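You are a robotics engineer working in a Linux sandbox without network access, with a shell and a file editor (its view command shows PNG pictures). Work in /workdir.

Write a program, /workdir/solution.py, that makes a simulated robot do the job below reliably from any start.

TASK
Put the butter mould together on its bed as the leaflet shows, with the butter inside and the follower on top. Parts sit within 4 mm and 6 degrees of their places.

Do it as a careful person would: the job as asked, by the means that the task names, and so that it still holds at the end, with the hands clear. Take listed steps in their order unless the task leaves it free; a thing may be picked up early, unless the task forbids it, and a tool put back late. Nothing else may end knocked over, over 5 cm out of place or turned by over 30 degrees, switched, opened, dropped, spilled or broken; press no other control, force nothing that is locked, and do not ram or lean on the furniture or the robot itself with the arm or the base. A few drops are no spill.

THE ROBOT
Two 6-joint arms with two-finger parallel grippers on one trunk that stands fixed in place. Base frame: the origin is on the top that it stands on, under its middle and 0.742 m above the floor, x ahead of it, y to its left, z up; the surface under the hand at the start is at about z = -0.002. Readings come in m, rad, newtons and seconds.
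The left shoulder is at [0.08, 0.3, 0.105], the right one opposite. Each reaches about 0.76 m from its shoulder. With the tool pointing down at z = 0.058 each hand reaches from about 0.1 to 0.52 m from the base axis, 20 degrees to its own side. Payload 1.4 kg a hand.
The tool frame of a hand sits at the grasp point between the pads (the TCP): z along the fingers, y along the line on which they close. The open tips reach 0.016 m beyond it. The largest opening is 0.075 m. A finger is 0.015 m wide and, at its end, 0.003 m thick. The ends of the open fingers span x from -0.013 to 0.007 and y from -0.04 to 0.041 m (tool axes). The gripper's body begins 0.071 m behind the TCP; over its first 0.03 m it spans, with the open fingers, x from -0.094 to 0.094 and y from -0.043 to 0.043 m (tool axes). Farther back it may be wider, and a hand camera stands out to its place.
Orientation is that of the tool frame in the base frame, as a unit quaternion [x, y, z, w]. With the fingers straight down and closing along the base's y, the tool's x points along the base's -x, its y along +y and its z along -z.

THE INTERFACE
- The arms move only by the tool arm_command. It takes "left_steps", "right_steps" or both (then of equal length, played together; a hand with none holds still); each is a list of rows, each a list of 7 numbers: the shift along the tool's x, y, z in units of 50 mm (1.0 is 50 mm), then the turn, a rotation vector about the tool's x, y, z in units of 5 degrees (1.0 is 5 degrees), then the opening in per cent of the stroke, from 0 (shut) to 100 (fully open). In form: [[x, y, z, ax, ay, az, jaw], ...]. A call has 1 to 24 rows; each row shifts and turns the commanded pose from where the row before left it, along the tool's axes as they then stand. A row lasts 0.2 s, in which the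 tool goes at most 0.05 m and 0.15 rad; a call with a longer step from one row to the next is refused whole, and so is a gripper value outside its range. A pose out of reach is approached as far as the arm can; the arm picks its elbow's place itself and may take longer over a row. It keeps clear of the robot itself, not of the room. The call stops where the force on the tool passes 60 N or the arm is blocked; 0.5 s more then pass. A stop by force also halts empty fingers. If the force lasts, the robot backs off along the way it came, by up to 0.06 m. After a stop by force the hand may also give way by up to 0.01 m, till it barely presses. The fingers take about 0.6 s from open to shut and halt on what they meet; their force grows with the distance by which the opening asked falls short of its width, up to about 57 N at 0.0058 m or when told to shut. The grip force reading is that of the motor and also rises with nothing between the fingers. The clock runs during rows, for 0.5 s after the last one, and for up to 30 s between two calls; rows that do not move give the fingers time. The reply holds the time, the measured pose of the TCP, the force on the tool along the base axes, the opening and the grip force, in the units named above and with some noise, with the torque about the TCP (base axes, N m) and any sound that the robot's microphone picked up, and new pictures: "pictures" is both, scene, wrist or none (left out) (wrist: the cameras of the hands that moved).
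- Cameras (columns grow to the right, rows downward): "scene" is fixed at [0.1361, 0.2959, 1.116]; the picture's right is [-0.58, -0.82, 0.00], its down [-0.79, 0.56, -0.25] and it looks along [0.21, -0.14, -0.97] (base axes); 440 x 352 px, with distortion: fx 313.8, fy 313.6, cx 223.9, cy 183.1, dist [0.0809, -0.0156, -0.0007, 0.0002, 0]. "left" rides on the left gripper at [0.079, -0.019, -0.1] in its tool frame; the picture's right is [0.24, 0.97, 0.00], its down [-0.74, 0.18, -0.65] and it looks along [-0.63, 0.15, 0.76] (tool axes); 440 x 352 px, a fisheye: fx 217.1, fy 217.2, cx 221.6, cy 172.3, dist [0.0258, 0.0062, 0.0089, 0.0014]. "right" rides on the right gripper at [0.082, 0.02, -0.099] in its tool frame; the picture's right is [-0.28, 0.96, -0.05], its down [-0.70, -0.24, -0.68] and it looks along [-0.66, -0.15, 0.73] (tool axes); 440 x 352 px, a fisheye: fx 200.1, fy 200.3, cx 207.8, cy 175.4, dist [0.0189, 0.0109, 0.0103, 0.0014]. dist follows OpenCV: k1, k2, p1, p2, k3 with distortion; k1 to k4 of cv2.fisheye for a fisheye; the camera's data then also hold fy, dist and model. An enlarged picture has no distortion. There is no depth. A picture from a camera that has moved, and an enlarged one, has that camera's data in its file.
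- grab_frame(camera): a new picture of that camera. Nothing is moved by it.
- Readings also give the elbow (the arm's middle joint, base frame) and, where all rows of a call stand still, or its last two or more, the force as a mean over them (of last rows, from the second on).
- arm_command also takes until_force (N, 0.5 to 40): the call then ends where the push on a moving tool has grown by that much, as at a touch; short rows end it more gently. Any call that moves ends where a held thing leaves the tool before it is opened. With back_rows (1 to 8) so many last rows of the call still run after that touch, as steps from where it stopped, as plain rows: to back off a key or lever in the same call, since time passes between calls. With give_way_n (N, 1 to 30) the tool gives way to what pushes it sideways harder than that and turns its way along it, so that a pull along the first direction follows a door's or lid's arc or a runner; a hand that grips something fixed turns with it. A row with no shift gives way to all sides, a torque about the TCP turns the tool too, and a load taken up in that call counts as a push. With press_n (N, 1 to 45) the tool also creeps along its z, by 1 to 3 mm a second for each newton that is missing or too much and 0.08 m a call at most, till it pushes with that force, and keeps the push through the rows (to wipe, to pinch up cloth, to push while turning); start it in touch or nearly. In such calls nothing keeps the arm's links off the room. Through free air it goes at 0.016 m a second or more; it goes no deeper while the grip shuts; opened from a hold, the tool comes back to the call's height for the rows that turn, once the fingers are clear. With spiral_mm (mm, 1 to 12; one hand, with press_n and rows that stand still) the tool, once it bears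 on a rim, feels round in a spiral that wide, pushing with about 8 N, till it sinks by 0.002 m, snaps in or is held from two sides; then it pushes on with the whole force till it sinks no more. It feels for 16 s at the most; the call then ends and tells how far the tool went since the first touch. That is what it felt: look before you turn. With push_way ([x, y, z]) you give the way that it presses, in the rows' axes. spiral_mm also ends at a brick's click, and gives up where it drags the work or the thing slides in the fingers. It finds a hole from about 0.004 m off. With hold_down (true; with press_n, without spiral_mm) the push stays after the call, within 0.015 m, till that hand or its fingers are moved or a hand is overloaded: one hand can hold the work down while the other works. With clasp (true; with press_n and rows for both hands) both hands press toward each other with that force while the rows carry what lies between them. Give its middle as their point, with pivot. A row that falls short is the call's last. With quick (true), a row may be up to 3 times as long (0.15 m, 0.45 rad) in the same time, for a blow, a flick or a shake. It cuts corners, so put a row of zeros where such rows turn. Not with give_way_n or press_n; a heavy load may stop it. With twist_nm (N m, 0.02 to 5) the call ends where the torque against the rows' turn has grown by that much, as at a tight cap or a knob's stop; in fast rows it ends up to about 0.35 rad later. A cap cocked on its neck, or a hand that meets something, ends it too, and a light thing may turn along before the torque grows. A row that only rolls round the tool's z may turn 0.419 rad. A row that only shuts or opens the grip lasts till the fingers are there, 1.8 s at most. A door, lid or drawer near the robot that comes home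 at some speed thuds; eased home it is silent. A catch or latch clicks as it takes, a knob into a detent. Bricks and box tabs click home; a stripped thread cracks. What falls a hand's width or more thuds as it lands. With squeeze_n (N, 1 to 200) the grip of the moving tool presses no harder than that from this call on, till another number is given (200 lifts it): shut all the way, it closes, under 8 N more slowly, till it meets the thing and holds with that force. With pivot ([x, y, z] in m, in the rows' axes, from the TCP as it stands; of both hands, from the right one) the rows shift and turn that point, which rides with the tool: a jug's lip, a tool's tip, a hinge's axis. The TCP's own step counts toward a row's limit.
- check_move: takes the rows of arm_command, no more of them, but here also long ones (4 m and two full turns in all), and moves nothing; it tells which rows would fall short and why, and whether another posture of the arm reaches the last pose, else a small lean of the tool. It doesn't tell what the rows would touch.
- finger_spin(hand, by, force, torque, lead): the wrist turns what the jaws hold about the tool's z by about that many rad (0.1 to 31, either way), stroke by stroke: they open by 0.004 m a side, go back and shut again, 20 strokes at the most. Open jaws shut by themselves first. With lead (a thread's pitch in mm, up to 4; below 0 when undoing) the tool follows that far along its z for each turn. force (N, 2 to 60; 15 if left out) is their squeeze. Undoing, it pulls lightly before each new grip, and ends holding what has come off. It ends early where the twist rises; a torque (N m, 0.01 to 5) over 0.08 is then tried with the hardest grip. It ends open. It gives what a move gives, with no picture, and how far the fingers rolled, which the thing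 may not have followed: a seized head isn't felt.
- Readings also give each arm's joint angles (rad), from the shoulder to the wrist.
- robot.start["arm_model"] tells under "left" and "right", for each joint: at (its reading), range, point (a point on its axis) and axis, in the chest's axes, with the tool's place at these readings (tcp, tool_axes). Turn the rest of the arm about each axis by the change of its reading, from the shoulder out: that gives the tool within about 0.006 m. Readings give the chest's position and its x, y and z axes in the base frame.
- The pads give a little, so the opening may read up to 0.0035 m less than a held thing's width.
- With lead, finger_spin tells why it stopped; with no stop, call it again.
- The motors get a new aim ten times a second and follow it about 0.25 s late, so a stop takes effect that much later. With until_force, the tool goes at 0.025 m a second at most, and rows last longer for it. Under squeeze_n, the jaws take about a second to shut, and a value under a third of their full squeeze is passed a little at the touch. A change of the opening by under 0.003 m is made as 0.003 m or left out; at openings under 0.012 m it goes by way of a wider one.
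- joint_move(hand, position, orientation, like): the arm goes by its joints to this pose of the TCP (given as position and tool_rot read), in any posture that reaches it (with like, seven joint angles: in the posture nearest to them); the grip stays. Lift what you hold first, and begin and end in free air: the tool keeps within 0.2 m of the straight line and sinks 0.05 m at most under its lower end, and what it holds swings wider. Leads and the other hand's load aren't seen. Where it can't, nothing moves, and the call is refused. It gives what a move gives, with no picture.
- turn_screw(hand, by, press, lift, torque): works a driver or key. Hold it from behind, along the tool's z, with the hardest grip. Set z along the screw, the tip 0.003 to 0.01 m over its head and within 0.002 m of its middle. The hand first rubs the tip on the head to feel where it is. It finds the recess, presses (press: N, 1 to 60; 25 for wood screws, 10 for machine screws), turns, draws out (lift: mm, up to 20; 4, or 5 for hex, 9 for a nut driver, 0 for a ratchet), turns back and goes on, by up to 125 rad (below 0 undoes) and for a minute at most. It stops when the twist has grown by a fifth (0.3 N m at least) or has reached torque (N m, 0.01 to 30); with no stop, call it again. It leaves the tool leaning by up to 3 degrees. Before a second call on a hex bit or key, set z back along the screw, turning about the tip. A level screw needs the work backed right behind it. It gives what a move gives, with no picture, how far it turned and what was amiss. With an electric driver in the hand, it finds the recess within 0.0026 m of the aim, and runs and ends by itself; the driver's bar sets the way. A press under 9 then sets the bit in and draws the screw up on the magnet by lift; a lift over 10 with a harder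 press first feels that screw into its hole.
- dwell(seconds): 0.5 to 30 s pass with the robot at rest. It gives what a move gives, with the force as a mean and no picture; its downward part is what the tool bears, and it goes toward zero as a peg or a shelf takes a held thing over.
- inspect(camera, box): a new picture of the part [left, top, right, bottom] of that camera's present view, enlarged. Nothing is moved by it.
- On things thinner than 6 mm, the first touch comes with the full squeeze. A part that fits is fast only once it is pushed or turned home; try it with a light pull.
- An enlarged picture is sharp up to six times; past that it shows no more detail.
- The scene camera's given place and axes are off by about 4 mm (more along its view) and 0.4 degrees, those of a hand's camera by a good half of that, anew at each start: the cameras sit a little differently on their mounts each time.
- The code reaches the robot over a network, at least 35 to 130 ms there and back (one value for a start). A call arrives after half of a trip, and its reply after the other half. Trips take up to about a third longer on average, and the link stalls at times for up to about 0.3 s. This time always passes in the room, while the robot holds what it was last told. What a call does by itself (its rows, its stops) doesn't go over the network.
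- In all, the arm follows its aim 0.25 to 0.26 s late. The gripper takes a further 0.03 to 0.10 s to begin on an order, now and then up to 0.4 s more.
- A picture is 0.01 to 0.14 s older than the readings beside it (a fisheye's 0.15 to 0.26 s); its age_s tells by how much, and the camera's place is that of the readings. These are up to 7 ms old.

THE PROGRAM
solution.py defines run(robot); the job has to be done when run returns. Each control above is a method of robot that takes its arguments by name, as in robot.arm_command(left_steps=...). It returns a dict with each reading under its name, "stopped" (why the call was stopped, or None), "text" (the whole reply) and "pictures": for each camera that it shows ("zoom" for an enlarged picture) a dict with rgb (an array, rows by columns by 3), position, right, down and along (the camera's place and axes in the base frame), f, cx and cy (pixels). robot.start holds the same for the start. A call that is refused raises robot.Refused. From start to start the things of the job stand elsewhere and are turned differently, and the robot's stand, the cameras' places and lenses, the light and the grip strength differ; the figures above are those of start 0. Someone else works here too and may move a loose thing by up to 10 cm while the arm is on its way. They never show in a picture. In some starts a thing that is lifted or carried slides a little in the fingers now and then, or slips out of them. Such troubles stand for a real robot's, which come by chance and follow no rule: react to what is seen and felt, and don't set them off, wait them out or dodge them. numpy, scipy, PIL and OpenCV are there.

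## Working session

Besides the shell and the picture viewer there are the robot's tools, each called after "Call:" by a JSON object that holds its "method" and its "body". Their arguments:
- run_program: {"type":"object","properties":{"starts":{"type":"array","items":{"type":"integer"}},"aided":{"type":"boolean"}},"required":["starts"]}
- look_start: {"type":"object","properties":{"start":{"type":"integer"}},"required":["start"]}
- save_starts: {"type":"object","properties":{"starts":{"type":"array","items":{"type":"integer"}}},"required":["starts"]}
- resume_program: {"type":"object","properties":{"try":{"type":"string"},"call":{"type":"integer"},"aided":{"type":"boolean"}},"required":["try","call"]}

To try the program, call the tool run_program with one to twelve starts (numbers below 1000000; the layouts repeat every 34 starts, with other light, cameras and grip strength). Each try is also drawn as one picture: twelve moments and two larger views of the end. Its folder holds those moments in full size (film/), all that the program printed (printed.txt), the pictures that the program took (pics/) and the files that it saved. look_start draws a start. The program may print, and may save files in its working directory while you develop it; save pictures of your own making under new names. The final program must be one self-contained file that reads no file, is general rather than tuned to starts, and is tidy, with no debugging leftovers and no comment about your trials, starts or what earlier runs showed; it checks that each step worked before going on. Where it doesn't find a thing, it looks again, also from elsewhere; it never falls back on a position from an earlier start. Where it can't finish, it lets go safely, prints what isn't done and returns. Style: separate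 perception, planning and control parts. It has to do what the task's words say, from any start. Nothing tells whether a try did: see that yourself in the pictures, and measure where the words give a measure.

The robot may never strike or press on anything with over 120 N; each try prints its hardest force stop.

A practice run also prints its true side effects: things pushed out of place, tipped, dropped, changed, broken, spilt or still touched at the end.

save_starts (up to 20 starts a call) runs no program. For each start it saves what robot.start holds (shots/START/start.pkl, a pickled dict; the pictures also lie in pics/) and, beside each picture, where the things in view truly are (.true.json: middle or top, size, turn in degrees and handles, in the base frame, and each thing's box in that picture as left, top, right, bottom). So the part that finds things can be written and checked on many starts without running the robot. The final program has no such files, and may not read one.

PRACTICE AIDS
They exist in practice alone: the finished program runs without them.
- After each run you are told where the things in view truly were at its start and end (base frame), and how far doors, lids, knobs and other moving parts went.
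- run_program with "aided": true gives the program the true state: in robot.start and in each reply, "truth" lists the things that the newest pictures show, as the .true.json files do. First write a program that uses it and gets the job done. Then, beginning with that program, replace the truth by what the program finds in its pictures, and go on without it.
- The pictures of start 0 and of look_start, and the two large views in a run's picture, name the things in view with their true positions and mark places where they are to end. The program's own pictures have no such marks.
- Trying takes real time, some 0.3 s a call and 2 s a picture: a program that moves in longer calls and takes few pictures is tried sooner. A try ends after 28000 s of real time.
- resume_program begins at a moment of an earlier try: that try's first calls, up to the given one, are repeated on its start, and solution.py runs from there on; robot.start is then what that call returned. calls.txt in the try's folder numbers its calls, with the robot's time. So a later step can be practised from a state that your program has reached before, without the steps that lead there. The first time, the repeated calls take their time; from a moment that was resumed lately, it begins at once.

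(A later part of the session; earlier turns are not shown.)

```bash
cd /workdir && cat src/h_route.py
```

```text
APPROACH = 0.05         # from how far back along the fingers a hand comes in
FINGER_GAP = 0.004      # the least room between an open finger and the part
PAD = shift(0.001, 0, -0.008)


def grips(kit, kind, figure, need=0):
    """Ways to hold a part: tool poses in its frame, the widths between the pads, and costs.

    Each fan of grips is given by the middle of the pads, the closing axis, the width along that, the usual
    direction of the fingers, the degrees that they may swing either way about the axis, and a cost.
    A need of 1 adds awkward grips for parts that lie far off or hemmed in, and 2 those for overturned parts.
    """
    x, y, z = np.eye(3)
    knob = [np.array([np.sin(a), np.cos(a), 0]) for a in np.arange(6) * np.pi / 6]
    fans = {
        "side": [((along, 0, 44), y, 16, -z, 70, abs(along) / 80) for along in (0, -25, 25)],
        "end": [((along, 0, 41), y, 12, -z, 60, abs(along) / 60) for along in (0, -8, 8)],
        "bar": [((-1, 0, 12), y, 26, -z, 60, 0), ((-5, 0, 14), y, 26, -z, 60, 0.2), ((36, 0, 10), y, 18, -z, 50, 0.8),
                ((0, 0, 23), x, 24, -z, 70, 0.8)],
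        "pin": [((0, 0, 0), y, 18, -z, 120, 0)],
        "butter": [((0, 0, height), y, 53, -z, 40, cost) for height, cost in ((36, 0), (40, 0.1), (43, 0.4))],
        "follower": [((0, 0, 45), axis, 30, -z, 60, 0) for axis in knob],
        "block": [((along, 0, 0), axis, width, -x, 130, along / 50) for along in (0, 20) for axis, width in ((y, 44), (z, 32))],
    }[kind] + (need > 0) * {
        "side": [((along, 0, 48), y, 16, -z, 70, 1.5) for along in (-55, 55)],
        "end": [((along, 0, 43), y, 12, -z, 70, 1) for along in (-18, 18)],
        "bar": [((along, 0, 10), y, 18, -z, 60, 1.2) for along in (60, 85)],
        "pin": [((0, 0, -22), z, 60, x, 0, 2), ((0, 0, -24), y, 7, x, 40, 2)],
        "butter": [((along, 0, 28), y, 53, -z, 70, 0.8 + along / 10) for along in (0, 10, 20)],
        "follower": [((0, 0, 45), axis, 30, -z, 120, 1) for axis in knob],
    }.get(kind, []) + (need > 1) * {
        "side": [((along, 0, 33), z, 66, y, 170, (along / 45) ** 2) for along in (0, -30, 30, -72, 72)]
                + [((along, 0, 20), y, 16, z, 60, abs(along) / 40) for along in (0, -55, 55)]
                + [((sign * 85, 0, 33), y, 16, -sign * x, 80, 3) for sign in (-1, 1)],
        "end": [((along, 0, 29), z, 58, y, 170, 0) for along in (0, 12, 24)] + [((22, 0, 29), y, 12, -x, 60, 0), ((0, 0, 12), x, 68.4, y, 60, 1)],
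        "bar": [((along, 0, 6), axis, width, usual, 170, 0) for along in (40, 70, 100) for axis, width, usual in ((y, 18, z), (z, 12, y))]
               + [((0, 0, 11), y, 26, z, 120, 0), ((0, 0, 12), z, 24, y, 170, 0)],
        "pin": [((0, 0, -38), y, 7, x + z, 50, 0)],
        "butter": [((along, 0, 23), axis, width, -x, 130, along / 10) for along in (0, 20) for axis, width in ((y, 53), (z, 46))],
        "follower": [((along, 0, 7), y, 55.8, z, 170, along / 40) for along in (0, 30)] + [((36, 0, 9), z, 18, -x, 120, 1)],
    }.get(kind, [])
    if need and kind in ("side", "end", "butter"):       # a shallow pinch, askew to the faces, reaches farthest
        width, top = np.ptp(kit.shapes[kind].blocks[0, 1:], axis=1) / kit.mm
        for skew in np.array([-19, -10, 10, 19] + [-27, 27] * (kind == "side")) * DEG:
            depth, tilted = 12 if kind == "butter" else 9, turn(x=skew)[:3, :3]
            middle = (top - depth - width / 2 * np.tan(abs(skew))) * z + 8 * tilted[:, 2]
            fans.append((middle, tilted[:, 1], width / np.cos(skew) + depth * np.sin(abs(skew)), -tilted[:, 2], 40, 1.5 + 18 * skew ** 2))
    found = []
    for middle, axis, width, usual, swing, cost in fans:
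        balls = figure.hand_balls(width * kit.mm + 0.014)
        for degrees, flip in itertools.product(range(-swing, swing + 1, 5 if kind == "pin" else 10), (1, -1)):
            along, closing = apply(turn(*axis * degrees * DEG), unit(usual)), flip * axis
            grip = pose(np.column_stack([np.cross(closing, along), closing, along]), np.multiply(middle, kit.mm)) @ PAD
            grip = grip @ shift(z=-0.002 if kind == "pin" else -0.003 * (axis is z))
            gaps = gaps_to(kit.shapes[kind].blocks, apply(grip, balls[:, :3])) - balls[:, 3]
            twin = flip < 0 and kind == "pin" and axis is y
            if not twin and width * kit.mm < WIDEST - 0.003 and (gaps > np.where(balls[:, 2] < -0.07, 0.004, -0.004)).all():
                found.append((grip, width * kit.mm, cost))
    return found


def pokes(part, point, way, figure):
    """Ways to push a part with shut fingers near a point of it, in the form that grips() gives."""
    balls, found, level = figure.hand_balls(0.0), [], pose(part.local[:3, :3].T, point)
    for tilt, side, roll in itertools.product((0, 15, 30, 45, 58), range(0, 360, 30), range(0, 360, 45)):
        tool = level @ turn(z=side * DEG) @ turn(y=np.pi - tilt * DEG) @ turn(z=(roll - side) * DEG) @ shift(-0.002, 0, -0.013)
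        for back in np.arange(0, 0.012, 0.0005) if tilt or not side else ():
            poke = shift(*(-back * way)) @ tool
            gaps = gaps_to(part.shape.blocks, apply(poke, balls[:, :3])) - balls[:, 3]
            if gaps.min() > 0:
                found += [(poke, 0.0, 100 * back)] * bool(balls[gaps < 0.004, 2].min(initial=0) > -0.03)
                break
    return found


class Spot:
    """A place for a part. The track leads from a pose in free air to the one at which it is let go."""

    def __init__(self, track, cost=0.0):
        self.track, self.cost = np.array(track), cost


def from_above(where, cost=0.0):
    return Spot([shift(z=0.04) @ where, shift(z=0.008) @ where, where], cost)


def corner_first(kit, half, depth, short, inset, dip, press, roll, pitch, sx, sy):
    """Into a tight recess: one corner dips in, finds the recess's corner, and the part is righted."""
    corner, dipped = kit.at(sx * half[0], sy * half[1]), depth - dip
    steps = [(-inset, -3.2, depth + 18, 1, 1), (-inset, -3.2, depth + 4, 1, 1), (-inset, -3.2, dipped, 1, 1), (2, -3.2, dipped, 1, 1),
             (2, -2, depth - 2.3, 1, 0), (0.5, press, depth - 2.6, 1, 0), (0, press, depth - 5.5, 0.8, 0),
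             (0, press / 2, depth - 7, 0, 0), (0, 0.4, short, 0, 0)]
    return [corner @ kit.at(sx * x, sy * y, z) @ turn(-sy * roll * a * DEG, sx * pitch * b * DEG) @ inverse(corner)
            for x, y, z, a, b in steps]


def threading(kit, out, slope, swerve):
    """A bar so many mm out of its seat. To spare room behind, it comes in aslant, as far as the mortise lets it."""
    share, play = (np.interp(out, (62, 92, 107, 120, 130), row) for row in ((0, 0.4, 0.6, 1, 1.7), (0, 4.5, 13, 25, 34)))
    mouth = kit.at(17, 0, 7)
    return mouth @ turn(y=min(slope, play) * DEG, z=np.clip(swerve * share, -play, play) * DEG) @ inverse(mouth) @ kit.at(-out, 0, 1.2)


def ways_in(kit, kind, seat, start=130):
    """The spots by which a part can go into its seat; a bar may start fewer mm out, if it is part way in."""
    if kind in ("side", "end", "follower"):
        sizes = dict(side=((105, 8), 8, 0, 4.5, 3.6, 3, 14, 2.2), end=((34.2, 6), 58, 1, 3, 2.3, 2, 14, 4),
                     follower=((50.4, 27.9), 12, 2, 3, 2.3, 1.5, 4, 2.5))[kind]
        ways = [(corner_first(kit, *sizes, sx, sy), 0.3 * (kind == "side" and sy > 0)) for sx in (-1, 1) for sy in (-1, 1)]
    elif kind == "bar":
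        ways = [([threading(kit, min(out, start), slope, swerve) for out in (130, 120, 107, 92, max(short, 48), short)],
                 cost + slope / 8 + np.sqrt(abs(swerve)) / 2)
                for short, cost in ((0, 0), (16, 0.8), (30, 1.0), (62, 5)) if short < max(start - 23, 1)
                for slope, swerve in [(0, 0)] + [(5, 0), (3, -9), (3, 9), (2, -25), (2, 25)] * (start > 80)]
    elif kind == "pin":
        mouth = kit.at(z=-14)
        ways = [([mouth @ turn(x=-1.5 * DEG * (out > 0)) @ inverse(mouth) @ kit.at(z=out) for out in (64, 49, 34, short)], cost)
                for short, cost in ((0, 0), (10, 0.3), (20, 0.7), (28, 1.2))]
    else:
        ways = [([kit.at(z=out) for out in (76, 63, 50, short)], (short - 20) / 15) for short in (20, 24, 28, 32, 36)]
    return [Spot(seat @ np.array(track), cost) for track, cost in ways]


class Leg:
    """One carry or push: the arm, its grip in the part's frame, the width of that, and where the part goes.

    If the other hand is to take the part there, in the air, the relay is the leg of that hand.
    """

    def __init__(self, part, limb, grip, width, spot, cost, relay=None):
        self.part, self.limb, self.grip, self.width, self.spot, self.cost, self.relay = part, limb, grip, width, spot, cost, relay

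    def postures(self, track):
        tools = track[[0, -1, -1]] @ self.grip
        tools[-1] = tools[-1] @ shift(z=-APPROACH)
        return list(self.limb.kin.solve(tools))


class Router:
    """Finds the best way to bring a part to one of some spots, setting it down on the way if need be."""

    LEG_COST, UNCHECKED = 2.5, 0.25

    def __init__(self, scene, part, ways, whim=0):
        """A whim above zero shuffles the costs, so that a route that has failed is not taken again."""
        self.scene, self.part, self.limbs = scene, part, list(scene.cameras.limbs.values())
        self.random, self.whim = np.random.default_rng(whim), min(whim, 3) / 2
        self.rooms = [Room(scene, limb, part) for limb in self.limbs]
        self.loose = [body for body in self.rooms[0].bodies if body is not scene.bed and Mould(scene).entered(body)[0] is None]
        self.holder = next((limb for limb in self.limbs if limb.held is part), None)
        if self.holder:
            ways.append((inverse(part.local), self.holder.stance.opening, np.inf))
        self.grips, self.widths, self.grip_costs = (np.array(column) for column in zip(*ways))
        self.grip_costs = self.grip_costs + self.whim * self.random.random(len(ways))
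        self.turns = scene.kit.symmetries(part.kind) if self.widths.any() else np.eye(4)[None]

    def costs(self, track, exact):
        """For each arm, like turn of the part and grip, the cost of leading the part along the track."""
        tools = track[:, None, None] @ self.turns[:, None] @ self.grips
        out = np.full((2,) + tools.shape[1:3], np.inf)
        usable = np.nonzero(tools[-1, :, :, 2, 2] < -0.3)
        tools = np.concatenate([tools[:, usable[0], usable[1]], tools[-1:, usable[0], usable[1]] @ shift(z=-APPROACH)])
        for room, costs in zip(self.rooms, out):
            q = room.limb.kin.solve(tools)
            margin = room.margin(q).min(0)
            cost = 1.5 * shortfall(margin, 0.25) + 0.7 * np.arccos(np.minimum(-tools[-1, :, 2, 2], 1)) ** 2
            cost += sum(1.5 * np.exp(-(norm(q - posture).min(0) / 0.3) ** 2) for posture in room.limb.setbacks)
            cost[(margin < (0.0 if self.holder else 0.04)) | (np.ptp(q, axis=0).max(1, initial=0) > 1.3)] = np.inf
            for width in np.unique(self.widths) if exact else ():
                some = np.flatnonzero(np.isfinite(cost) & (self.widths[usable[1]] == width))
                if len(some):
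                    cost[some] += self.crowding(room, q[:, some], width)
            costs[usable] = cost
        return out

    @staticmethod
    def crowding(room, q, width):
        shut = room.clearance(q[:-2:1 + (len(q) > 7)].reshape(-1, 6), width)[0].reshape(-1, q.shape[1])
        gap, out = (values.reshape(2, -1) for values in room.clearance(q[-2:].reshape(-1, 6), min(width + 2 * FINGER_GAP, WIDEST)))
        close, loose = np.minimum(shut.min(0), gap[0]), np.minimum(shut[0], gap[1])
        cost = 3 * shortfall(close, 0.007) + 1.5 * shortfall(loose, 0.016) + out.max(0)
        return np.where((close > -0.005) & (loose > 0), cost, np.inf)

    def pick_ups(self, source):
        """The costs of coming to hold the part; source is the track out of where it lies."""
        if not self.holder:
            return self.costs(source, True) + self.grip_costs
        costs = np.full((2, len(self.turns), len(self.grips)), np.inf)
        costs[self.limbs.index(self.holder), 0, -1] = 0
        return costs

    def best(self, source, goals, direct=True):
        """The first leg of the cheapest route, or None."""
        first = self.pick_ups(source)
        if not goals or np.isinf(first).all():
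            return None
        leg = self.search(first, goals, [])
        if not direct and (not leg or leg.cost > first.min() + self.LEG_COST + 1):
            rest = self.scene.kit.rests(self.part.kind)[0]
            leg = self.search(first, goals, rest_spots(self.scene, self.part, rest, self.random)) or leg
        return leg

    def search(self, first, goals, rests):
        spots = [Spot(spot.track, spot.cost + self.whim * self.random.random()) for spot in goals + rests]
        checked = {}
        table = np.array([self.costs(spot.track, False).min(1).ravel() + spot.cost for spot in spots])
        table[len(goals):] += self.UNCHECKED
        for _ in range(150):
            route, cost = self.cheapest(first.min(1).ravel(), table, len(goals))
            if not np.isfinite(cost):
                return None
            if all(i in checked for _, i in route):
                (arm, grip), i = divmod(route[0][0], len(self.grips)), route[0][1]
                taken, put = (self.turns[costs[arm, :, grip].argmin()] for costs in (first, checked[i]))
                spot = Spot(spots[i].track @ put @ inverse(taken))
                debug("route", self.part.kind, cost, len(spots), len(checked), [(*divmod(g, len(self.grips)), i) for g, i in route])
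                return Leg(self.part, self.limbs[arm], taken @ self.grips[grip], self.widths[grip], spot, cost)
            for i in {i for _, i in route} - set(checked):
                checked[i] = self.costs(spots[i].track, True)
                table[i] = checked[i].min(1).ravel() + spots[i].cost + self.obstruction(spots[i])
        return None

    def obstruction(self, spot):
        """A cost for loose things in the part's own way."""
        points = np.concatenate([apply(where, dots(self.part.shape, 0.015)) for where in spot.track])
        return 3 * shortfall(gaps_between(self.loose, points).min(), 0.005)

    def cheapest(self, holding, table, goals):
        """The cheapest chain of (arm and grip, spot) that ends on one of the first spots, and its cost."""
        chains, best = [[] for _ in holding], ([], np.inf)
        for _ in range(4):
            totals = holding + table
            holds, arrivals = totals.argmin(1), totals.min(1)
            goal = arrivals[:goals].argmin()
            if arrivals[goal] < best[1]:
                best = chains[holds[goal]] + [(holds[goal], goal)], arrivals[goal]
            if len(table) == goals:
                break
            onward = arrivals[goals:, None] + table[goals:] + np.tile(self.grip_costs, 2) + self.LEG_COST
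            chains = [chains[holds[i]] + [(holds[i], i)] for i in onward.argmin(0) + goals]
            holding = onward.min(0)
< truncated lines 244-267 >
...   """For one grip of the giving hand, the cost of having the other hand at each of its own."""
        mine, costs = self.figure.hand_balls(self.giver.widths[grip] + 0.008), np.zeros(len(self.takes))
        for width in np.unique(self.widths):
            balls, takes = self.figure.hand_balls(min(width + 0.016, WIDEST)), self.takes[self.widths == width]
            centres = balls[:, :3] @ takes[:, :3, :3].swapaxes(1, 2) + takes[:, None, :3, 3]
            apart = cdist(centres.reshape(-1, 3), apply(self.giver.grips[grip], mine[:, :3]))
            costs[self.widths == width] = self.crowding(apart.reshape(len(takes), len(balls), -1), balls[:, 3], mine[:, 3])
        return costs

    def meeting_places(self):
        """Poses of the part between the arms, with costs: it is best held low, free and not over the bed."""
        random, points, bodies = self.giver.random, dots(self.part.shape), self.giver.rooms[0].bodies
        for rotation in Rotation.random(500, random).as_matrix():
            middle = random.uniform((0.2, -0.14, 0.08), (0.46, 0.14, 0.2))
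            where = pose(rotation, middle) @ shift(*-self.part.shape.centre)
            gap = min(gaps_between(bodies, apply(where, points)).min(), apply(where, points)[:, 2].min())
            if gap > 0.04:
                yield where, 8 * middle[2] + 1.5 * shortfall(gaps_between([self.scene.bed], middle[None] * (1, 1, 0))[0], 0.08)

    def best(self, source):
        first = self.giver.pick_ups(source)
        picks = first.min(1)
        some = np.argsort(picks.min(0))[:min(40, np.isfinite(picks.min(0)).sum())]
        pairs, options, legs = np.array([self.pair_costs(grip) for grip in some]), [], []
        for where, cost in self.meeting_places() if len(some) else ():
            gives = (self.giver.costs(where[None], False)[:, 0] + picks)[:, some]
            takes = (self.taker.costs(where[None], False) + self.take_costs)[::-1].reshape(2, 1, -1)
            totals = gives[:, :, None] + pairs + takes + cost
            options.append((totals.min(), where, *np.unravel_index(totals.argmin(), totals.shape)))
        for cost, where, arm, grip, take in sorted(options, key=lambda option: option[0])[:30]:
            grip, rooms = some[grip], self.giver.rooms[::1 - 2 * arm]
            holds = (self.giver.grips[grip], self.giver.widths[grip]), (self.takes[take], self.widths[take])
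            postures = [room.limb.kin.solve(where @ tool)[None] for room, (tool, _) in zip(rooms, holds)]
            (mine, radii), (theirs, others) = (room.balls(q, width) for room, q, (_, width) in zip(rooms, postures, holds))
            cost += self.crowding(cdist(mine[0], theirs[0]), radii, others) + self.COST
            cost += sum(10 * shortfall(gap[0], 0.03) + out[0] for gap, out in (room.clearance(q, WIDEST) for room, q in zip(rooms, postures)))
            taken = self.giver.turns[first[arm, :, grip].argmin()]
            spot, leg = Spot([where @ inverse(taken)] * 2), None
            for room, (tool, width) in zip(rooms[::-1], holds[::-1]):
                leg = Leg(self.part, room.limb, taken @ tool, width, spot, cost, leg)
            legs += [leg] * bool(np.isfinite(cost))
        return min(legs, key=lambda leg: leg.cost, default=None)


def slants(kit, kind, tools):
    """For tool poses in a part's frame, how far from straight down they point when the part rests as usual."""
    ups = (kit.rests(kind)[0] @ kit.symmetries(kind))[:, 2, :3]
    return np.arccos(np.clip(-tools[..., :3, 2] @ ups.T, -1, 1).max(-1))


def rest_spots(scene, part, rest, random):
    """Free places on the table, in many headings, for a part that rests in the given way."""
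    room, spots = Room(scene, scene.cameras.limbs["left"], part), []
    cells = scene.cells[::3, ::3].reshape(-1, 2)
    cells = cells[(room.outside(cells) < -0.02) & (cells[:, 0] > 0.12)]
    cells = random.permutation(np.pad(cells, ((0, 0), (0, 1)), constant_values=scene.level))
    cells = cells[(gaps_between(room.bodies, cells) > 0.015) & scene.is_bare(cells)]
    for degrees in range(0, 360, 15) if len(cells) else ():
        turned = turn(z=degrees * DEG) @ rest
        points = cells[:, None] + apply(turned, dots(part.shape))
        gap = gaps_between(room.bodies, points.reshape(-1, 3)).reshape(len(cells), -1).min(1)
        free = np.flatnonzero((gap > 0.012) & (scene.is_bare(points).mean(1) > 0.9) & (room.outside(points).max(1) < 0.02))
        spots += [from_above(shift(*cells[i]) @ turned, shortfall(gap[i], 0.04)) for i in np.roll(free, degrees)[:24]]
    return spots


class Mould:
    """Tells how far the parts, as they were last seen, are in their seats."""

    def __init__(self, scene):
        self.scene = scene

    def seats(self, kind):
        return [self.scene.bed.local @ seat for seat in self.scene.kit.seats().get(kind, [])]

    def offset(self, part, seat):
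        """The shift of a part's middle from its seat, in the seat's axes, and the angle between them."""
        turns = inverse(seat) @ part.world @ self.scene.kit.symmetries(part.kind)
        away = apply(inverse(seat), part.centre) - part.shape.centre
        away[2] = max(away[2], away[2] / 4)      # a part can only seem to lie below its seat
        return away, lean(turns[0]) if part.kind == "pin" else norm(rotvec(turns)).min()

    def sits(self, part):
        play = (0.35, 0.35, 1) if part.kind == "butter" else 1
        askew = 1.4 * DEG if self.stands_free(part) else 5 * DEG
        return part.parent is None and any(norm(away * play) < 3.2 * MM and angle < askew
                                           for away, angle in (self.offset(part, seat) for seat in self.seats(part.kind)))

    def stands_free(self, part):
        """Tells whether a part is a side that nothing has been built onto yet."""
        return part.kind == "side" and all(self.entered(end)[0] is None for end in self.scene.of_kind("end"))

    def align(self, part, seat, out=0.0):
        """Takes a part to be straight in its seat, or straight above it."""
        options = shift(z=out) @ seat @ self.scene.kit.symmetries(part.kind)
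        part.local = min(options, key=lambda where: norm(twist_between(where, part.local)))

    def straighten(self):
        """Little shows of ends and pins that are deep in their seats, but these leave them no way to be askew."""
        for part in self.scene.of_kind("end") + self.scene.of_kind("pin"):
            seat, out = self.entered(part)
            if part.parent is None and seat is not None and out < 12 * MM:
                self.align(part, seat, out)

    def entered(self, part):
        """The seat that a part is some way into and how far it is still out, or None and None."""
        kit = self.scene.kit
        for seat in self.seats(part.kind):
            (*aside, out), angle = self.offset(part, seat)
            if part.kind == "bar":
                mouth = kit.at(17, 0, 6)
                (out, *aside), angle = (inverse(part.world @ mouth) @ seat @ mouth)[:3, 3], angle / 2.5
            depth = dict(side=8, bar=123, pin=42, follower=12).get(part.kind, 56) * kit.mm
            if angle < 16 * DEG and -5 * MM < out < depth and norm(np.array(aside)) < (12 if part.parent else 9) * MM:
                return seat, out
        return None, None

    def litters(self, part):
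        """Tells whether a part lies loose on the bed."""
        return self.entered(part)[0] is None and gaps_between([self.scene.bed], apply(part.world, dots(part.shape)) * (1, 1, 0)).min() < -0.003

    def free_seats(self, part):
        """The seats for a part that no other has entered."""
        taken = [self.entered(other)[0] for other in self.scene.of_kind(part.kind) if other is not part]
        return [seat for seat in self.seats(part.kind) if not any(np.array_equal(seat, other) for other in taken)]

    def ways_in(self, part):
        kit, (seat, out) = self.scene.kit, self.entered(part)
        if part.kind == "bar" and seat is not None:
            return ways_in(kit, "bar", seat, float(out / kit.mm) + 8)
        return [spot for seat in self.free_seats(part) for spot in ways_in(kit, part.kind, seat)]

    def way_out(self, part):
        """The track by which a part comes free of where it is; a bar that is part way in stays there."""
        if part.kind == "pin" and abs(part.world[2, 2]) < 0.95:
            part.local = part.local @ turn(z=wrap(24 * np.arctan2(part.world[2, 1], part.world[2, 0])) / 24)
        seat, out = self.entered(part)
        if seat is None:
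            return np.array([shift(z=0.035) @ part.world, part.world])
        rise = 0 if part.kind == "bar" else self.ways_in(part)[0].track[0, 2, 3] - seat[2, 3] - out
        return np.array([shift(z=rise) @ part.world, part.world])

    def undone(self):
        return [kind for kind in self.scene.kit.seats() if sum(map(self.sits, self.scene.of_kind(kind))) < len(self.seats(kind))]


class Planner:
    """Chooses the next carry or push."""

    DEAR = 8.0      # a route that costs more is worth improving by other means

    def __init__(self, scene):
        self.scene, self.mould, self.whim = scene, Mould(scene), 0
        self.figure = scene.cameras.limbs["left"].figure

    def carry(self, part, goals, direct=False):
        """The first leg toward one of the goals; awkward means are weighed only where the plain ones do badly."""
        source, leg = self.mould.way_out(part), None
        for need in (0, 1):
            if not leg or leg.cost > self.DEAR - 1:
                router = Router(self.scene, part, grips(self.scene.kit, part.kind, self.figure, need), self.whim)
                leg = self.cheapest([leg, router.best(source, goals, direct)])
        if not direct and (not leg or leg.cost > self.DEAR + 3) and self.overturned(part):
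            leg = self.cheapest([leg, Relay(self.scene, part, self.figure, self.whim).best(source)])
        return leg

    def overturned(self, part):
        """Tells whether a part lies, or is held, so that it cannot well be set down in the usual way."""
        down, limit = (np.eye(4), 60 * DEG) if part.parent else (turn(x=np.pi), 35 * DEG)
        return bool(slants(self.scene.kit, part.kind, inverse(part.local) @ down) > limit)

    @staticmethod
    def cheapest(legs):
        return min(filter(None, legs), key=lambda leg: leg.cost, default=None)

    def push(self, part, point, way, track):
        """A leg that pushes a part, at one of its points and along one of its axes, through the poses of a track."""
        track = np.array([part.local @ shift(*(-0.008 * way))] * 2 + list(track))
        ways = pokes(part, point, way, self.figure)
        return Router(self.scene, part, ways, self.whim).best(track[:2], [Spot(track)]) if ways else None

    def push_home(self, part):
        seat, out = self.mould.entered(part)
        way = np.array([1.0, 0, 0]) if part.kind == "bar" else -UP * np.sign(part.local[2, 2])
        block = min(part.shape.blocks, key=lambda block: (way @ block).min())
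        reach = out + (0 if part.kind in ("butter", "follower") else 2.5 * MM)
        track = [shift(*(seat[:3, 0] if part.kind == "bar" else -UP) * reach * share) @ part.local for share in (0.5, 1)]
        return self.push(part, block.mean(1) - way * np.ptp(block, axis=1) / 2, way, track)

    def free_spots(self, part, away_from=(), rest=None):
        """Places on the table for a thing, by default the same way up as it is now."""
        if rest is None:
            rest = pose(part.world[:3, :3])
            rest = shift(*-apply(rest, part.shape.centre)[:2], -apply(rest, part.shape.corners)[:, 2].min()) @ rest
        spots = rest_spots(self.scene, part, rest, np.random.default_rng(self.whim))
        for spot, place in itertools.product(spots, away_from):
            spot.cost += 40 * shortfall(norm(spot.track[-1, :2, 3] - place[:2]), 0.2)
        return spots

    def clearing(self, part, goals, cost):
        """A loose thing that is much in the way of a part's route, and spots for it; or None."""
        scene, mould = self.scene, self.mould
        places = [part.centre] + [apply(seat, (-0.09, 0, 0)) for seat in mould.seats("bar") if "bar" in mould.undone()]
        loose = [body for body in scene.bodies if body.kind in scene.LOOSE and body is not part and mould.entered(body)[0] is None]
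        near = np.array([part.centre] + [goal.track[0, :3, 3] for goal in goals])
        for other in sorted(loose, key=lambda body: gaps_between([body], near).min())[:3]:
            scene.bodies.remove(other)
            leg = self.carry(part, goals) if gaps_between([other], near).min() < 0.13 else None
            scene.bodies.append(other)
            if leg and leg.cost + 4 < cost:
                spots = self.free_spots(other, places)
                first = self.carry(other, spots, True)
                if first and first.cost + leg.cost + 4 * (1 + (other.kind == "block")) < cost:
                    return first, spots
        return None

    def shove(self, part, cost):
        """A push along the table after which a part is much easier to pick up; or None."""
        router, found = Router(self.scene, part, grips(self.scene.kit, part.kind, self.figure, 1 + self.overturned(part))), []
        room, points = router.rooms[0], dots(part.shape, 0.012)

        def pick_up(where):
            return router.pick_ups(np.array([shift(z=0.035) @ where, where])).min()

        def crowded(track):
            return np.sum(np.maximum(0.002 - gaps_between(room.bodies, np.concatenate([apply(where, points) for where in track])), 0))

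        worst = min(pick_up(part.local), cost) - 3
        inertia = 0.7 * (norm((apply(part.local, points) - part.centre)[:, :2]) ** 2).mean()
        ways = [way for way in np.vstack([np.eye(3), -np.eye(3)]) if abs(part.local[2, :3] @ way) < 0.5 and worst > 0]
        for block, way, aside, length in itertools.product(part.shape.blocks, ways, (0, -0.38, 0.38), (0.02, 0.045)):
            point = block.mean(1) + (aside * np.cross(part.local[2, :3], way) - way / 2) * np.ptp(block, axis=1)
            lever, force = apply(part.local, point) - part.centre, unit(part.local[:3, :3] @ way * (1, 1, 0))
            spin = np.cross(lever, force)[2] / inertia + 1e-3
            hub = shift(*(part.centre + np.cross(UP, force) / spin))
            angle = length * spin / (1 + inertia * spin ** 2)
            track = [hub @ turn(z=angle * share) @ inverse(hub) @ part.local for share in (0.25, 0.5, 0.75, 1)]
            if abs(angle) < 0.8 and crowded(track) < 2 * crowded([part.local]) + 0.002 and pick_up(track[-1]) < worst:
                found.append((pick_up(track[-1]) + abs(angle), point, way, track))
        legs = []
        for after, point, way, track in sorted(found, key=lambda option: option[0])[:8]:
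            leg = self.push(part, point, way, track)
            if leg and leg.cost + after < worst + 2:
                leg.cost += after
                legs.append(leg)
        return self.cheapest(legs)
```

```bash
cd /workdir && cat src/g_room.py src/i_control.py
```

```text
# ======================================================================================
# Planning
# ======================================================================================

WIDEST = 0.075


def shortfall(value, wanted):
    return (np.maximum(wanted - value, 0) / wanted) ** 2


class Room:
    """What one arm has to keep off: table, things, the robot itself, and what lies beyond the work."""

    HEED = 0.04
    BERTHS = dict(robot=0.003, leaflet=-0.015)

    def __init__(self, scene, limb, part=None, neighbour=None):
        self.limb, self.level = limb, scene.level
        self.bodies = [body for body in scene.bodies + scene.cameras.stand if body is not part]
        self.neighbour = neighbour
        self.shunned = scene.cameras.stand[:3] + scene.of_kind("leaflet")
        work = np.concatenate([apply(body.world, body.shape.corners) for body in scene.bodies if body.kind != "leaflet"]
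                              + [[other.kin.foot + (x, 0, 0) for x in (-0.05, 0.08)] for other in scene.cameras.limbs.values()])
        self.fence = ConvexHull(work[:, :2]).equations
        self.back = scene.bed.local[:3, 1], (work @ scene.bed.local[:3, 1]).max()
        swings = [np.arctan2(*(body.centre - limb.kin.foot)[1::-1]) for body in [scene.bed] + scene.marks()]
        self.swings = max(min(*swings, 0) - 0.3, -1.7), min(max(*swings, 0) + 0.3, 1.7)
        read = np.array([(swings[0], 0.3, 1.7, 1.0, 0, 0), (swings[0], 0.95, 0.65, 1.1, 0, 0)])      # folded and stretched
        true = limb.kin.solve(np.array([nudged(tool, limb.calibration.error(tool, limb.load)[0]) for tool in limb.kin.forward(read)]))
        self.offsets, self.slacks = read - true, self.slack(true)

    @staticmethod
    def slack(q):
        """How strongly the joint angles answer to a shift of the wrist."""
        return 1 / np.maximum(q[..., 2:3] - Kinematics.FORE_BEND, 0.15)

    def balls(self, q, opening, cargo=None):
        """Centres and radii of the balls that cover arm, hand and the points of a cargo, for many postures."""
        hand = self.limb.figure.hand_balls(opening)
        if cargo is not None:
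            hand = np.vstack([hand, np.pad(cargo, ((0, 0), (0, 1)))])
        tools = self.limb.kin.forward(q)
        centres, radii = self.limb.figure.arm_balls(q)
        centres = np.concatenate([centres, hand[:, :3] @ tools[:, :3, :3].transpose(0, 2, 1) + tools[:, None, :3, 3]], 1)
        return np.float32(centres), np.float32(np.append(radii, hand[:, 3]))

    def outside(self, points):
        return (points[..., :2] @ self.fence[:, :2].T + self.fence[:, 2]).max(-1)

    def clearance(self, q, opening, cargo=None):
        """For each posture the narrowest gap to anything, and a cost for nearing the stand or the leaflet, or leaving the work."""
        centres, radii = self.balls(q, opening, cargo)
        big = np.flatnonzero(radii > 0.013)
        hand = np.append(big[big >= 10], np.arange(10, len(radii), 6))
        own = (norm(centres[:, hand, None] - centres[:, None, :6]) - radii[hand, None] - radii[:6]).min((1, 2))
        gaps = np.minimum(centres[..., 2] - radii - self.level + 0.004, self.HEED)
        cramped = shortfall(gaps_between(self.shunned, centres[:, hand].reshape(-1, 3)).reshape(len(q), -1) - radii[hand], 0.03).max(1)
        for body in self.bodies:
            blocks = body.shape.blocks
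            bounds = apply(body.world, list(itertools.product(*zip(blocks[..., 0].min(0), blocks[..., 1].max(0)))))
            berth, near = self.BERTHS.get(body.kind, 0), np.arange(len(radii)) > 0
            for axis in range(3):
                near = near & (np.abs(centres[..., axis] - bounds[:, axis].mean()) < np.ptp(bounds[:, axis]) / 2 + radii + berth + gaps)
            found = gaps_to(blocks, np.float32(apply(inverse(body.world), centres[near])))
            gaps[near] = np.minimum(gaps[near], found - np.broadcast_to(radii, near.shape)[near] - berth)
        gap, near = np.minimum(gaps.min(1), own + 0.01), cramped > 0
        if near.any():      # the robot itself refuses postures that by their readings come close to its stand
            read, sizes = self.balls(self.reading(q[near]), opening)
            apart = gaps_between(self.shunned[:3], read.reshape(-1, 3)).reshape(len(read), -1) - sizes
            gap[near] = np.minimum(gap[near], apart[:, 10:].min(1) - 0.009)
        if self.neighbour:
            mine = np.append(np.arange(1, 10), hand)
            apart = cdist(centres[:, mine].reshape(-1, 3), self.neighbour[0]) - self.neighbour[1]
            gap = np.minimum(gap, (apart.min(1).reshape(len(q), -1) - radii[mine]).min(1) - 0.015)
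        return gap, self.trespass(centres[:, big], radii[big]) + 3 * cramped

    def trespass(self, centres, radii):
        """For each set of balls, a cost for going low outside the work or far behind it, where unknown things may stand."""
        out = np.minimum(self.outside(centres) + radii - 0.08, 0.27 + radii - centres[..., 2])
        out = np.maximum(out, 2 * (centres @ self.back[0] + radii - self.back[1] - 0.11))
        return (np.maximum(out.max(1), 0) / 0.05) ** 2

    def reading(self, q):
        """Roughly what the joints read in true postures."""
        share = np.minimum((self.slack(q) - self.slacks[0]) / (self.slacks[1] - self.slacks[0]), 2.5)
        return q + self.offsets[0] + share * (self.offsets[1] - self.offsets[0])

    def margin(self, q):
        """The angle left before a joint's limit, or before the wrist or the elbow goes slack."""
        q = self.reading(q)
        return np.minimum(self.limb.kin.margin(q), np.minimum(1.4 - np.abs(q[..., 4]), (q[..., 2] - 0.4) / 3))

    def bulk(self, q, opening, cargo=None):
        """The room that this arm takes in the given postures, for its neighbour to keep off."""
        centres, radii = self.balls(np.array(q), opening, cargo)
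        some = (radii > 0.013) | (np.arange(len(radii)) % 5 == 0)
        return centres[:, some].reshape(-1, 3), np.tile(np.maximum(radii[some], 0.015), len(q))

    def path(self, goal, opening, cargo=None):
        """Postures along a short and free way to the goal, bred from bent versions of the straight one."""
        start, random = self.limb.posture, np.random.default_rng(0)
        levers = np.array([0.35, 0.35, 0.3, 0.22, 0.17, 0.08])
        heed, lowness = (self.HEED, 0) if cargo is None else (0.028, 30)      # a part is carried low

        def postures(bends, count):
            share = (1 - np.cos(np.linspace(0, np.pi, count)))[:, None] / 2
            weights = 4 * share * (1 - share) * np.hstack([(1 - share) ** 3 * 2.5, 4 * share * (1 - share), share ** 3 * 2.5])
            return start + share * (goal - start) + weights @ bends

        def judge(bends, count):
            q = postures(bends, count)
            gap, out = (values.reshape(len(q), -1) for values in self.clearance(q.reshape(-1, 6), opening, cargo))
            steps = norm(np.gradient(q, axis=1) * levers)
            ease = np.minimum(gap[:, [0, -1]].min(1, keepdims=True) - 0.002, 0.004)
            faults = np.maximum(ease - gap, 0) + 0.2 * np.maximum(min(self.margin(q[0, [0, -1]]).min() - 0.01, 0.03) - self.margin(q), 0)
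            height = np.maximum(self.limb.kin.forward(q)[..., 2, 3] - 0.07, 0)
            return (steps * (1 + 25 * shortfall(gap, heed) + 3 * out + lowness * height) + 100 * faults).sum(1), faults.any(1)

        count = int(np.clip(norm((goal - start) * levers) / 0.018, 10, 32))
        lifts = [(0, 0, 0), (0, -0.06, 0), (0.25, 0.25, 0.25), (0.4, 0.4, 0.4)]
        lifts += [np.multiply(form, lift) for form in ((1, 0, 1), (1, 0.5, 1), (1, -0.3, 0), (0, -0.3, 1)) for lift in (0.05, 0.1, 0.2)]
        bends = np.array([np.outer(lift, (0, -1, -0.6, 0.6, 0, 0)) for lift in lifts])
        costs = judge(bends, count)[0]
        for width in (0.15, 0.15, 0.1, 0.1, 0.06, 0.06, 0.03) + (0.5, 0.3, 0.2, 0.1, 0.05) * 4:
            best = np.argsort(costs)[:4]
            fresh = np.repeat(bends[best], 6, 0) + random.normal(size=(24, 3, 6)) * random.random((24, 1, 1)) * width * 0.35 / levers
            bends, costs = np.vstack([bends[best], fresh]), np.append(costs[best], judge(fresh, count)[0])
            if width <= 0.05 and not judge(bends[[costs.argmin()]], 3 * count)[1][0]:
                return postures(bends[costs.argmin()], 60)
        raise Trouble("no free way for the %s arm" % self.limb.hand)

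    def lookout(self, points, weights, near, keep_off=None, other_eye=None, inertia=0.15):
        """A free posture from which the hand's camera sees much of the points, and how well it sees each."""
        limb, low, high = self.limb, (self.swings[0], -0.5, 0.9, -0.2, -1.1, -1.9), (self.swings[1], 1.0, 2.4, 1.45, 1.1, 1.9)
        q = np.vstack([limb.posture, np.random.default_rng(len(limb.calibration.lessons)).uniform(low, high, (6000, 6))])
        tools = limb.kin.forward(q)
        cameras = tools @ limb.figure.mount

        def sights(some):
            local = (points - some[:, None, :3, 3]) @ some[:, :3, :3]
            aim, far, above = unit(local), norm(local), some[:, None, 2, 3] - points[:, 2]
            seen = (aim[..., 2] > 0.7) & (aim[..., 1] < -0.02) & (aim[..., 1] > -0.62)
            return np.float32(seen * np.minimum(near / far, 1) ** 1.5 * np.clip(above / far / 0.6, 0, 1))

        quality = in_batches(sights, 200, cameras)
        worth = quality @ weights / weights.sum() - 0.02 * norm(q - q[0]) - 30 * (np.abs(tools[:, 2, 3] - 0.31) > 0.17)
        worth[0] += inertia or -1
        blocked = keep_off or self.neighbour
        rough = np.concatenate([limb.kin.chain(q)[0][:, 1:], tools[:, None, :3, 3], cameras[:, None, :3, 3]], 1)
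        apart = in_batches(lambda some: (cdist(some, blocked[0]) - blocked[1]).min(1), 1000, rough.reshape(-1, 3))
        worth -= 20 * shortfall(apart.reshape(len(q), -1).min(1), 0.1) + self.trespass(rough, 0.03)
        best = np.argsort(-worth)[:250]
        neighbour, self.neighbour = self.neighbour, blocked
        gap, out = self.clearance(q[best], WIDEST)
        self.neighbour = neighbour
        worth[best] -= 20 * shortfall(gap, 0.035) + out
        best = best[np.argsort(-worth[best])[:16]]
        for i in best:
            eye = cameras[i, :3, 3]
            hidden = shaded(eye, points, *blocked) | (cast(self.bodies, eye, points - eye)[0] > 1.02)
            worth[i] -= (quality[i] * hidden) @ weights / weights.sum()
            quality[i] *= ~hidden
            if other_eye is not None:
                worth[i] -= 0.7 * shaded(other_eye, points, *self.bulk(q[[i]], WIDEST)) @ weights / weights.sum()
        choice = best[worth[best].argmax()]
        debug("lookout", limb.hand, choice, worth[choice], q[choice])
        return q[choice], quality[choice]


def shaded(eye, points, centres, radii):
    """Tells for each point whether one of the balls lies between it and the eye."""
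    along = np.clip(unit(points - eye) @ (centres - eye).T, 0, norm(points - eye)[:, None] - 0.03)
    return (norm(unit(points - eye)[:, None] * along[..., None] - (centres - eye)) < radii).any(1)


# ======================================================================================
# Control
# ======================================================================================

def strides(start, goal, length, angle):
    """Poses that lead evenly to the goal, in steps of at most this length and angle."""
    step = twist_between(start, goal)
    count = int(max(norm(step[:3]) / length, norm(step[3:]) / angle)) + 1
    return [blend(start, goal, k / count) for k in range(1, count)] + [goal]


class Arm:
    """Moves one arm. The soft joints stop short of their aim, so the aim is set ahead by a lead."""

    ROW_UNITS = np.array([0.05] * 3 + [5 * DEG] * 3)
    MOST_LEAD = np.array([6 * MM, 6 * MM, 8 * MM] + [1.5 * DEG] * 3)
    STIFFNESS = np.array([80, 80, 80, 10, 10, 10])      # N m for a radian, of each joint
    FRICTION = np.array([0.2, 0.42, 0.33, 0.22, 0.25, 0.21]) * DEG      # how far short of its aim a joint stops

    def __init__(self, robot, limb, limbs):
        self.robot, self.limb, self.limbs = robot, limb, limbs
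        self.aim, self.jaw = limb.stance.read, 100.0
        self.rebase()

    def braced(self, q):
        """The aims with which the joints bear the held part in these postures."""
        if not self.limb.held:
            return q
        heights = self.limb.kin.forward(q[..., None, :] + 1e-4 * np.eye(7, 6))[..., 2, :] @ self.limb.held.local[:, 3]
        return q + 9.81 * self.limb.load * (heights[..., :6] - heights[..., 6:]) / 1e-4 / self.STIFFNESS

    def rebase(self):
        """Counts from where the tool has come to rest."""
        self.target, self.lead = self.limb.stance.read, np.zeros(6)

    def aim_for(self, q, coming_from):
        """The aim with which the free arm comes to rest in a posture."""
        return self.limb.kin.forward(self.braced(q) + self.FRICTION * np.tanh((q - coming_from) / (0.15 * DEG)))

    def settle(self, before):
        """Makes good the drift of the robot's own record of the aim, after a free move from the given aim."""
        self.rebase()
        likely = self.aim_for(*self.limb.kin.solve(np.array([self.target, self.target @ inverse(self.aim) @ before])))
        self.aim = blend(self.aim, likely, np.clip(size_of(twist_between(self.aim, likely)) / (5 * MM), 0.5, 1))

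    def play(self, aims, **options):
        kin = self.limb.kin
        aims = [aim if aim is self.aim else kin.forward(np.clip(kin.solve(aim), *kin.limits())) for aim in aims]
        aims = [aim for a, b in zip([self.aim] + aims, aims) for aim in strides(a, b, 0.048, 0.148)]
        for first in range(0, len(aims), 24):
            some = np.array([self.aim, *aims[first:first + 24]])
            rows = [[*map(float, step), self.jaw] for step in twist_between(some[:-1], some[1:]).round(9) / self.ROW_UNITS]
            try:
                reply = self.robot.arm_command(**{self.limb.hand + "_steps": rows}, **options)
            except self.robot.Refused as refusal:
                self.rebase()
                raise Trouble(str(refusal))
            for limb in self.limbs.values():
                limb.update(reply)
            fault = reply["stopped"] or "out of reach" in reply["text"] and "a pose was out of reach"
            self.aim = self.limb.reading(reply) if fault else some[-1]
            if reply["stopped"] or size_of(twist_between(self.aim, some[-1])) > 12 * MM:
                self.rebase()
                raise Trouble(fault)

    def sweep(self, postures, pace=1.0):
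        """Runs through joint readings, with a soft start and end."""
        kin = self.limb.kin
        poses = kin.forward(np.clip(self.braced(postures), *kin.limits()))
        poses[0] = self.aim
        steps = twist_between(poses[:-1], poses[1:])
        clock = np.append(0, np.cumsum(np.maximum(norm(steps[:, :3]) / 0.04, norm(steps[:, 3:]) / 0.14) + 1e-9)) / pace
        count = int(clock[-1]) + 3
        speeds = np.minimum(np.minimum(np.arange(count) + 1, count - np.arange(count)), 3)
        places = np.interp(np.cumsum(speeds) / speeds.sum() * clock[-1], clock, np.arange(len(poses))) - 1e-9
        aims = [blend(poses[int(at)], poses[int(at) + 1], at % 1) for at in places]
        self.play(aims + aims[-1:])
        debug("swept", self.limb.hand, len(aims), md(twist_between(self.aim, self.limb.stance.read)))
        self.settle(aims[-3])

    def visit(self, postures):
        """Goes straight from one joint reading to the next."""
        stops = [self.limb.kin.solve(self.limb.stance.read)] + postures
        self.sweep(np.concatenate([np.linspace(a, b, 30) for a, b in zip(stops, stops[1:])]))

    def travel(self, path, pace=1.0):
        """Follows a planned path of true postures."""
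        limb, kin = self.limb, self.limb.kin
        knots = np.linspace(0, len(path) - 1, 7).astype(int)
        offsets = kin.solve(np.array([limb.stance.read, *map(limb.reading_for, kin.forward(path[knots[1:]]))])) - path[knots]
        self.sweep(path + np.transpose([np.interp(np.arange(len(path)), knots, column) for column in offsets.T]), pace)

    def miss(self):
        """From the reading to the target, along and about the world's axes."""
        read = self.limb.stance.read
        return np.append(self.target[:3, 3] - read[:3, 3], rotvec(self.target @ inverse(read)))

    def steer(self, target, tries, within, speed=0.008):
        self.target, miss = target, np.zeros(6)
        for _ in range(tries):
            plain = self.aim_for(*self.limb.kin.solve(np.array([target, self.limb.stance.read])))
            aim = pose(turn(*self.lead[3:])[:3, :3] @ plain[:3, :3], plain[:3, 3] + self.lead[:3])
            self.play(strides(self.aim, aim, speed, 8 * speed) + [aim])
            before, miss = miss, self.miss()
            gain = 0.35 if before[:3] @ miss[:3] < 0 else np.clip(size_of(miss) / (3.5 * MM), 0.35, 1)
            self.lead = np.clip(self.lead + gain * miss, -self.MOST_LEAD, self.MOST_LEAD)
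            debug("steer", md(miss), md(self.lead))
            if size_of(miss) < within:
                break

    def glide(self, tool, within=np.inf):
        """Goes straight to a true pose through free air."""
        self.steer(self.limb.reading_for(tool), 5, within, 0.012)
        debug("glide", md(self.miss()), md(self.lead), REC.last[self.limb.hand + "_wrist_force"])
        if norm(self.miss()[:3]) > within + 7 * MM:
            raise Trouble("the %s hand is held up" % self.limb.hand)

    def ease(self, tool, stride=0.008):
        """Leads the tool to a true pose through light touches; False where something stops it."""
        start, goal = self.target, self.limb.reading_for(tool)
        way = goal[:3, 3] - start[:3, 3]
        count = int(norm(way) / stride) + 1
        for k in range(1, count + 1):
            self.steer(blend(start, goal, k / count), 3 if k == count else 1, 1.0 * MM, 0.005)
            debug("ease", k, count, md(self.miss()), md(self.lead), REC.last[self.limb.hand + "_wrist_force"])
            if norm(self.miss()[:3]) > 5.5 * MM and not self.wiggle():
                return False
        return True

    def wiggle(self):
        """Rocks the tool while it goes on pushing; True if that has freed it."""
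        way, aim = unit(self.miss()[:3]), self.aim
        rocks = []
        for k in range(14):
            size = np.sin(np.pi * (k + 1) / 14)
            aside, about = (np.sin(k * rate + np.arange(3) * 2.1) * size for rate in (1.1, 0.75))
            rocks.append(shift(*np.cross(way, aside) * 6 * MM) @ aim @ turn(*about * 1.5 * DEG))
        self.play(rocks)
        debug("wiggle", md(self.miss()), REC.last[self.limb.hand + "_wrist_force"])
        return norm(self.miss()[:3]) < 4 * MM

    def relax(self):
        """Takes the push off whatever the tool touches."""
        self.lead = np.zeros(6)
        self.steer(self.limb.stance.read, 1, np.inf)

    def open(self, width, **options):
        jaw = float(np.clip(100 * width / WIDEST, 0, 100))
        if abs(jaw - self.jaw) > 1:
            self.jaw = jaw
            self.play([self.aim], **options)

    def shut(self, squeeze):
        self.jaw = 0.0
        self.play([self.aim] * 3, squeeze_n=squeeze)
        self.await_fingers()

    def pinch(self, width):
        """Shuts lightly on a soft thing. The jaws then go in steps of 3 mm: they start so that one ends 2 mm deep."""
        self.open(width + 4 * MM, squeeze_n=200)
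        for attempt, squeeze in enumerate((2, 2, 3)):
            if attempt:
                self.relax()
                self.open(width + 4 * MM)
            self.play([self.aim] * 2)
            self.shut(squeeze)
            if self.limb.stance.opening < width - 1.1 * MM:
                break

    def await_fingers(self):
        for _ in range(8):
            before = self.limb.stance.opening
            self.play([self.aim])
            if before - self.limb.stance.opening < MM:
                break
        debug("shut", self.limb.stance.opening / MM, REC.last[self.limb.hand + "_finger_force"])
```

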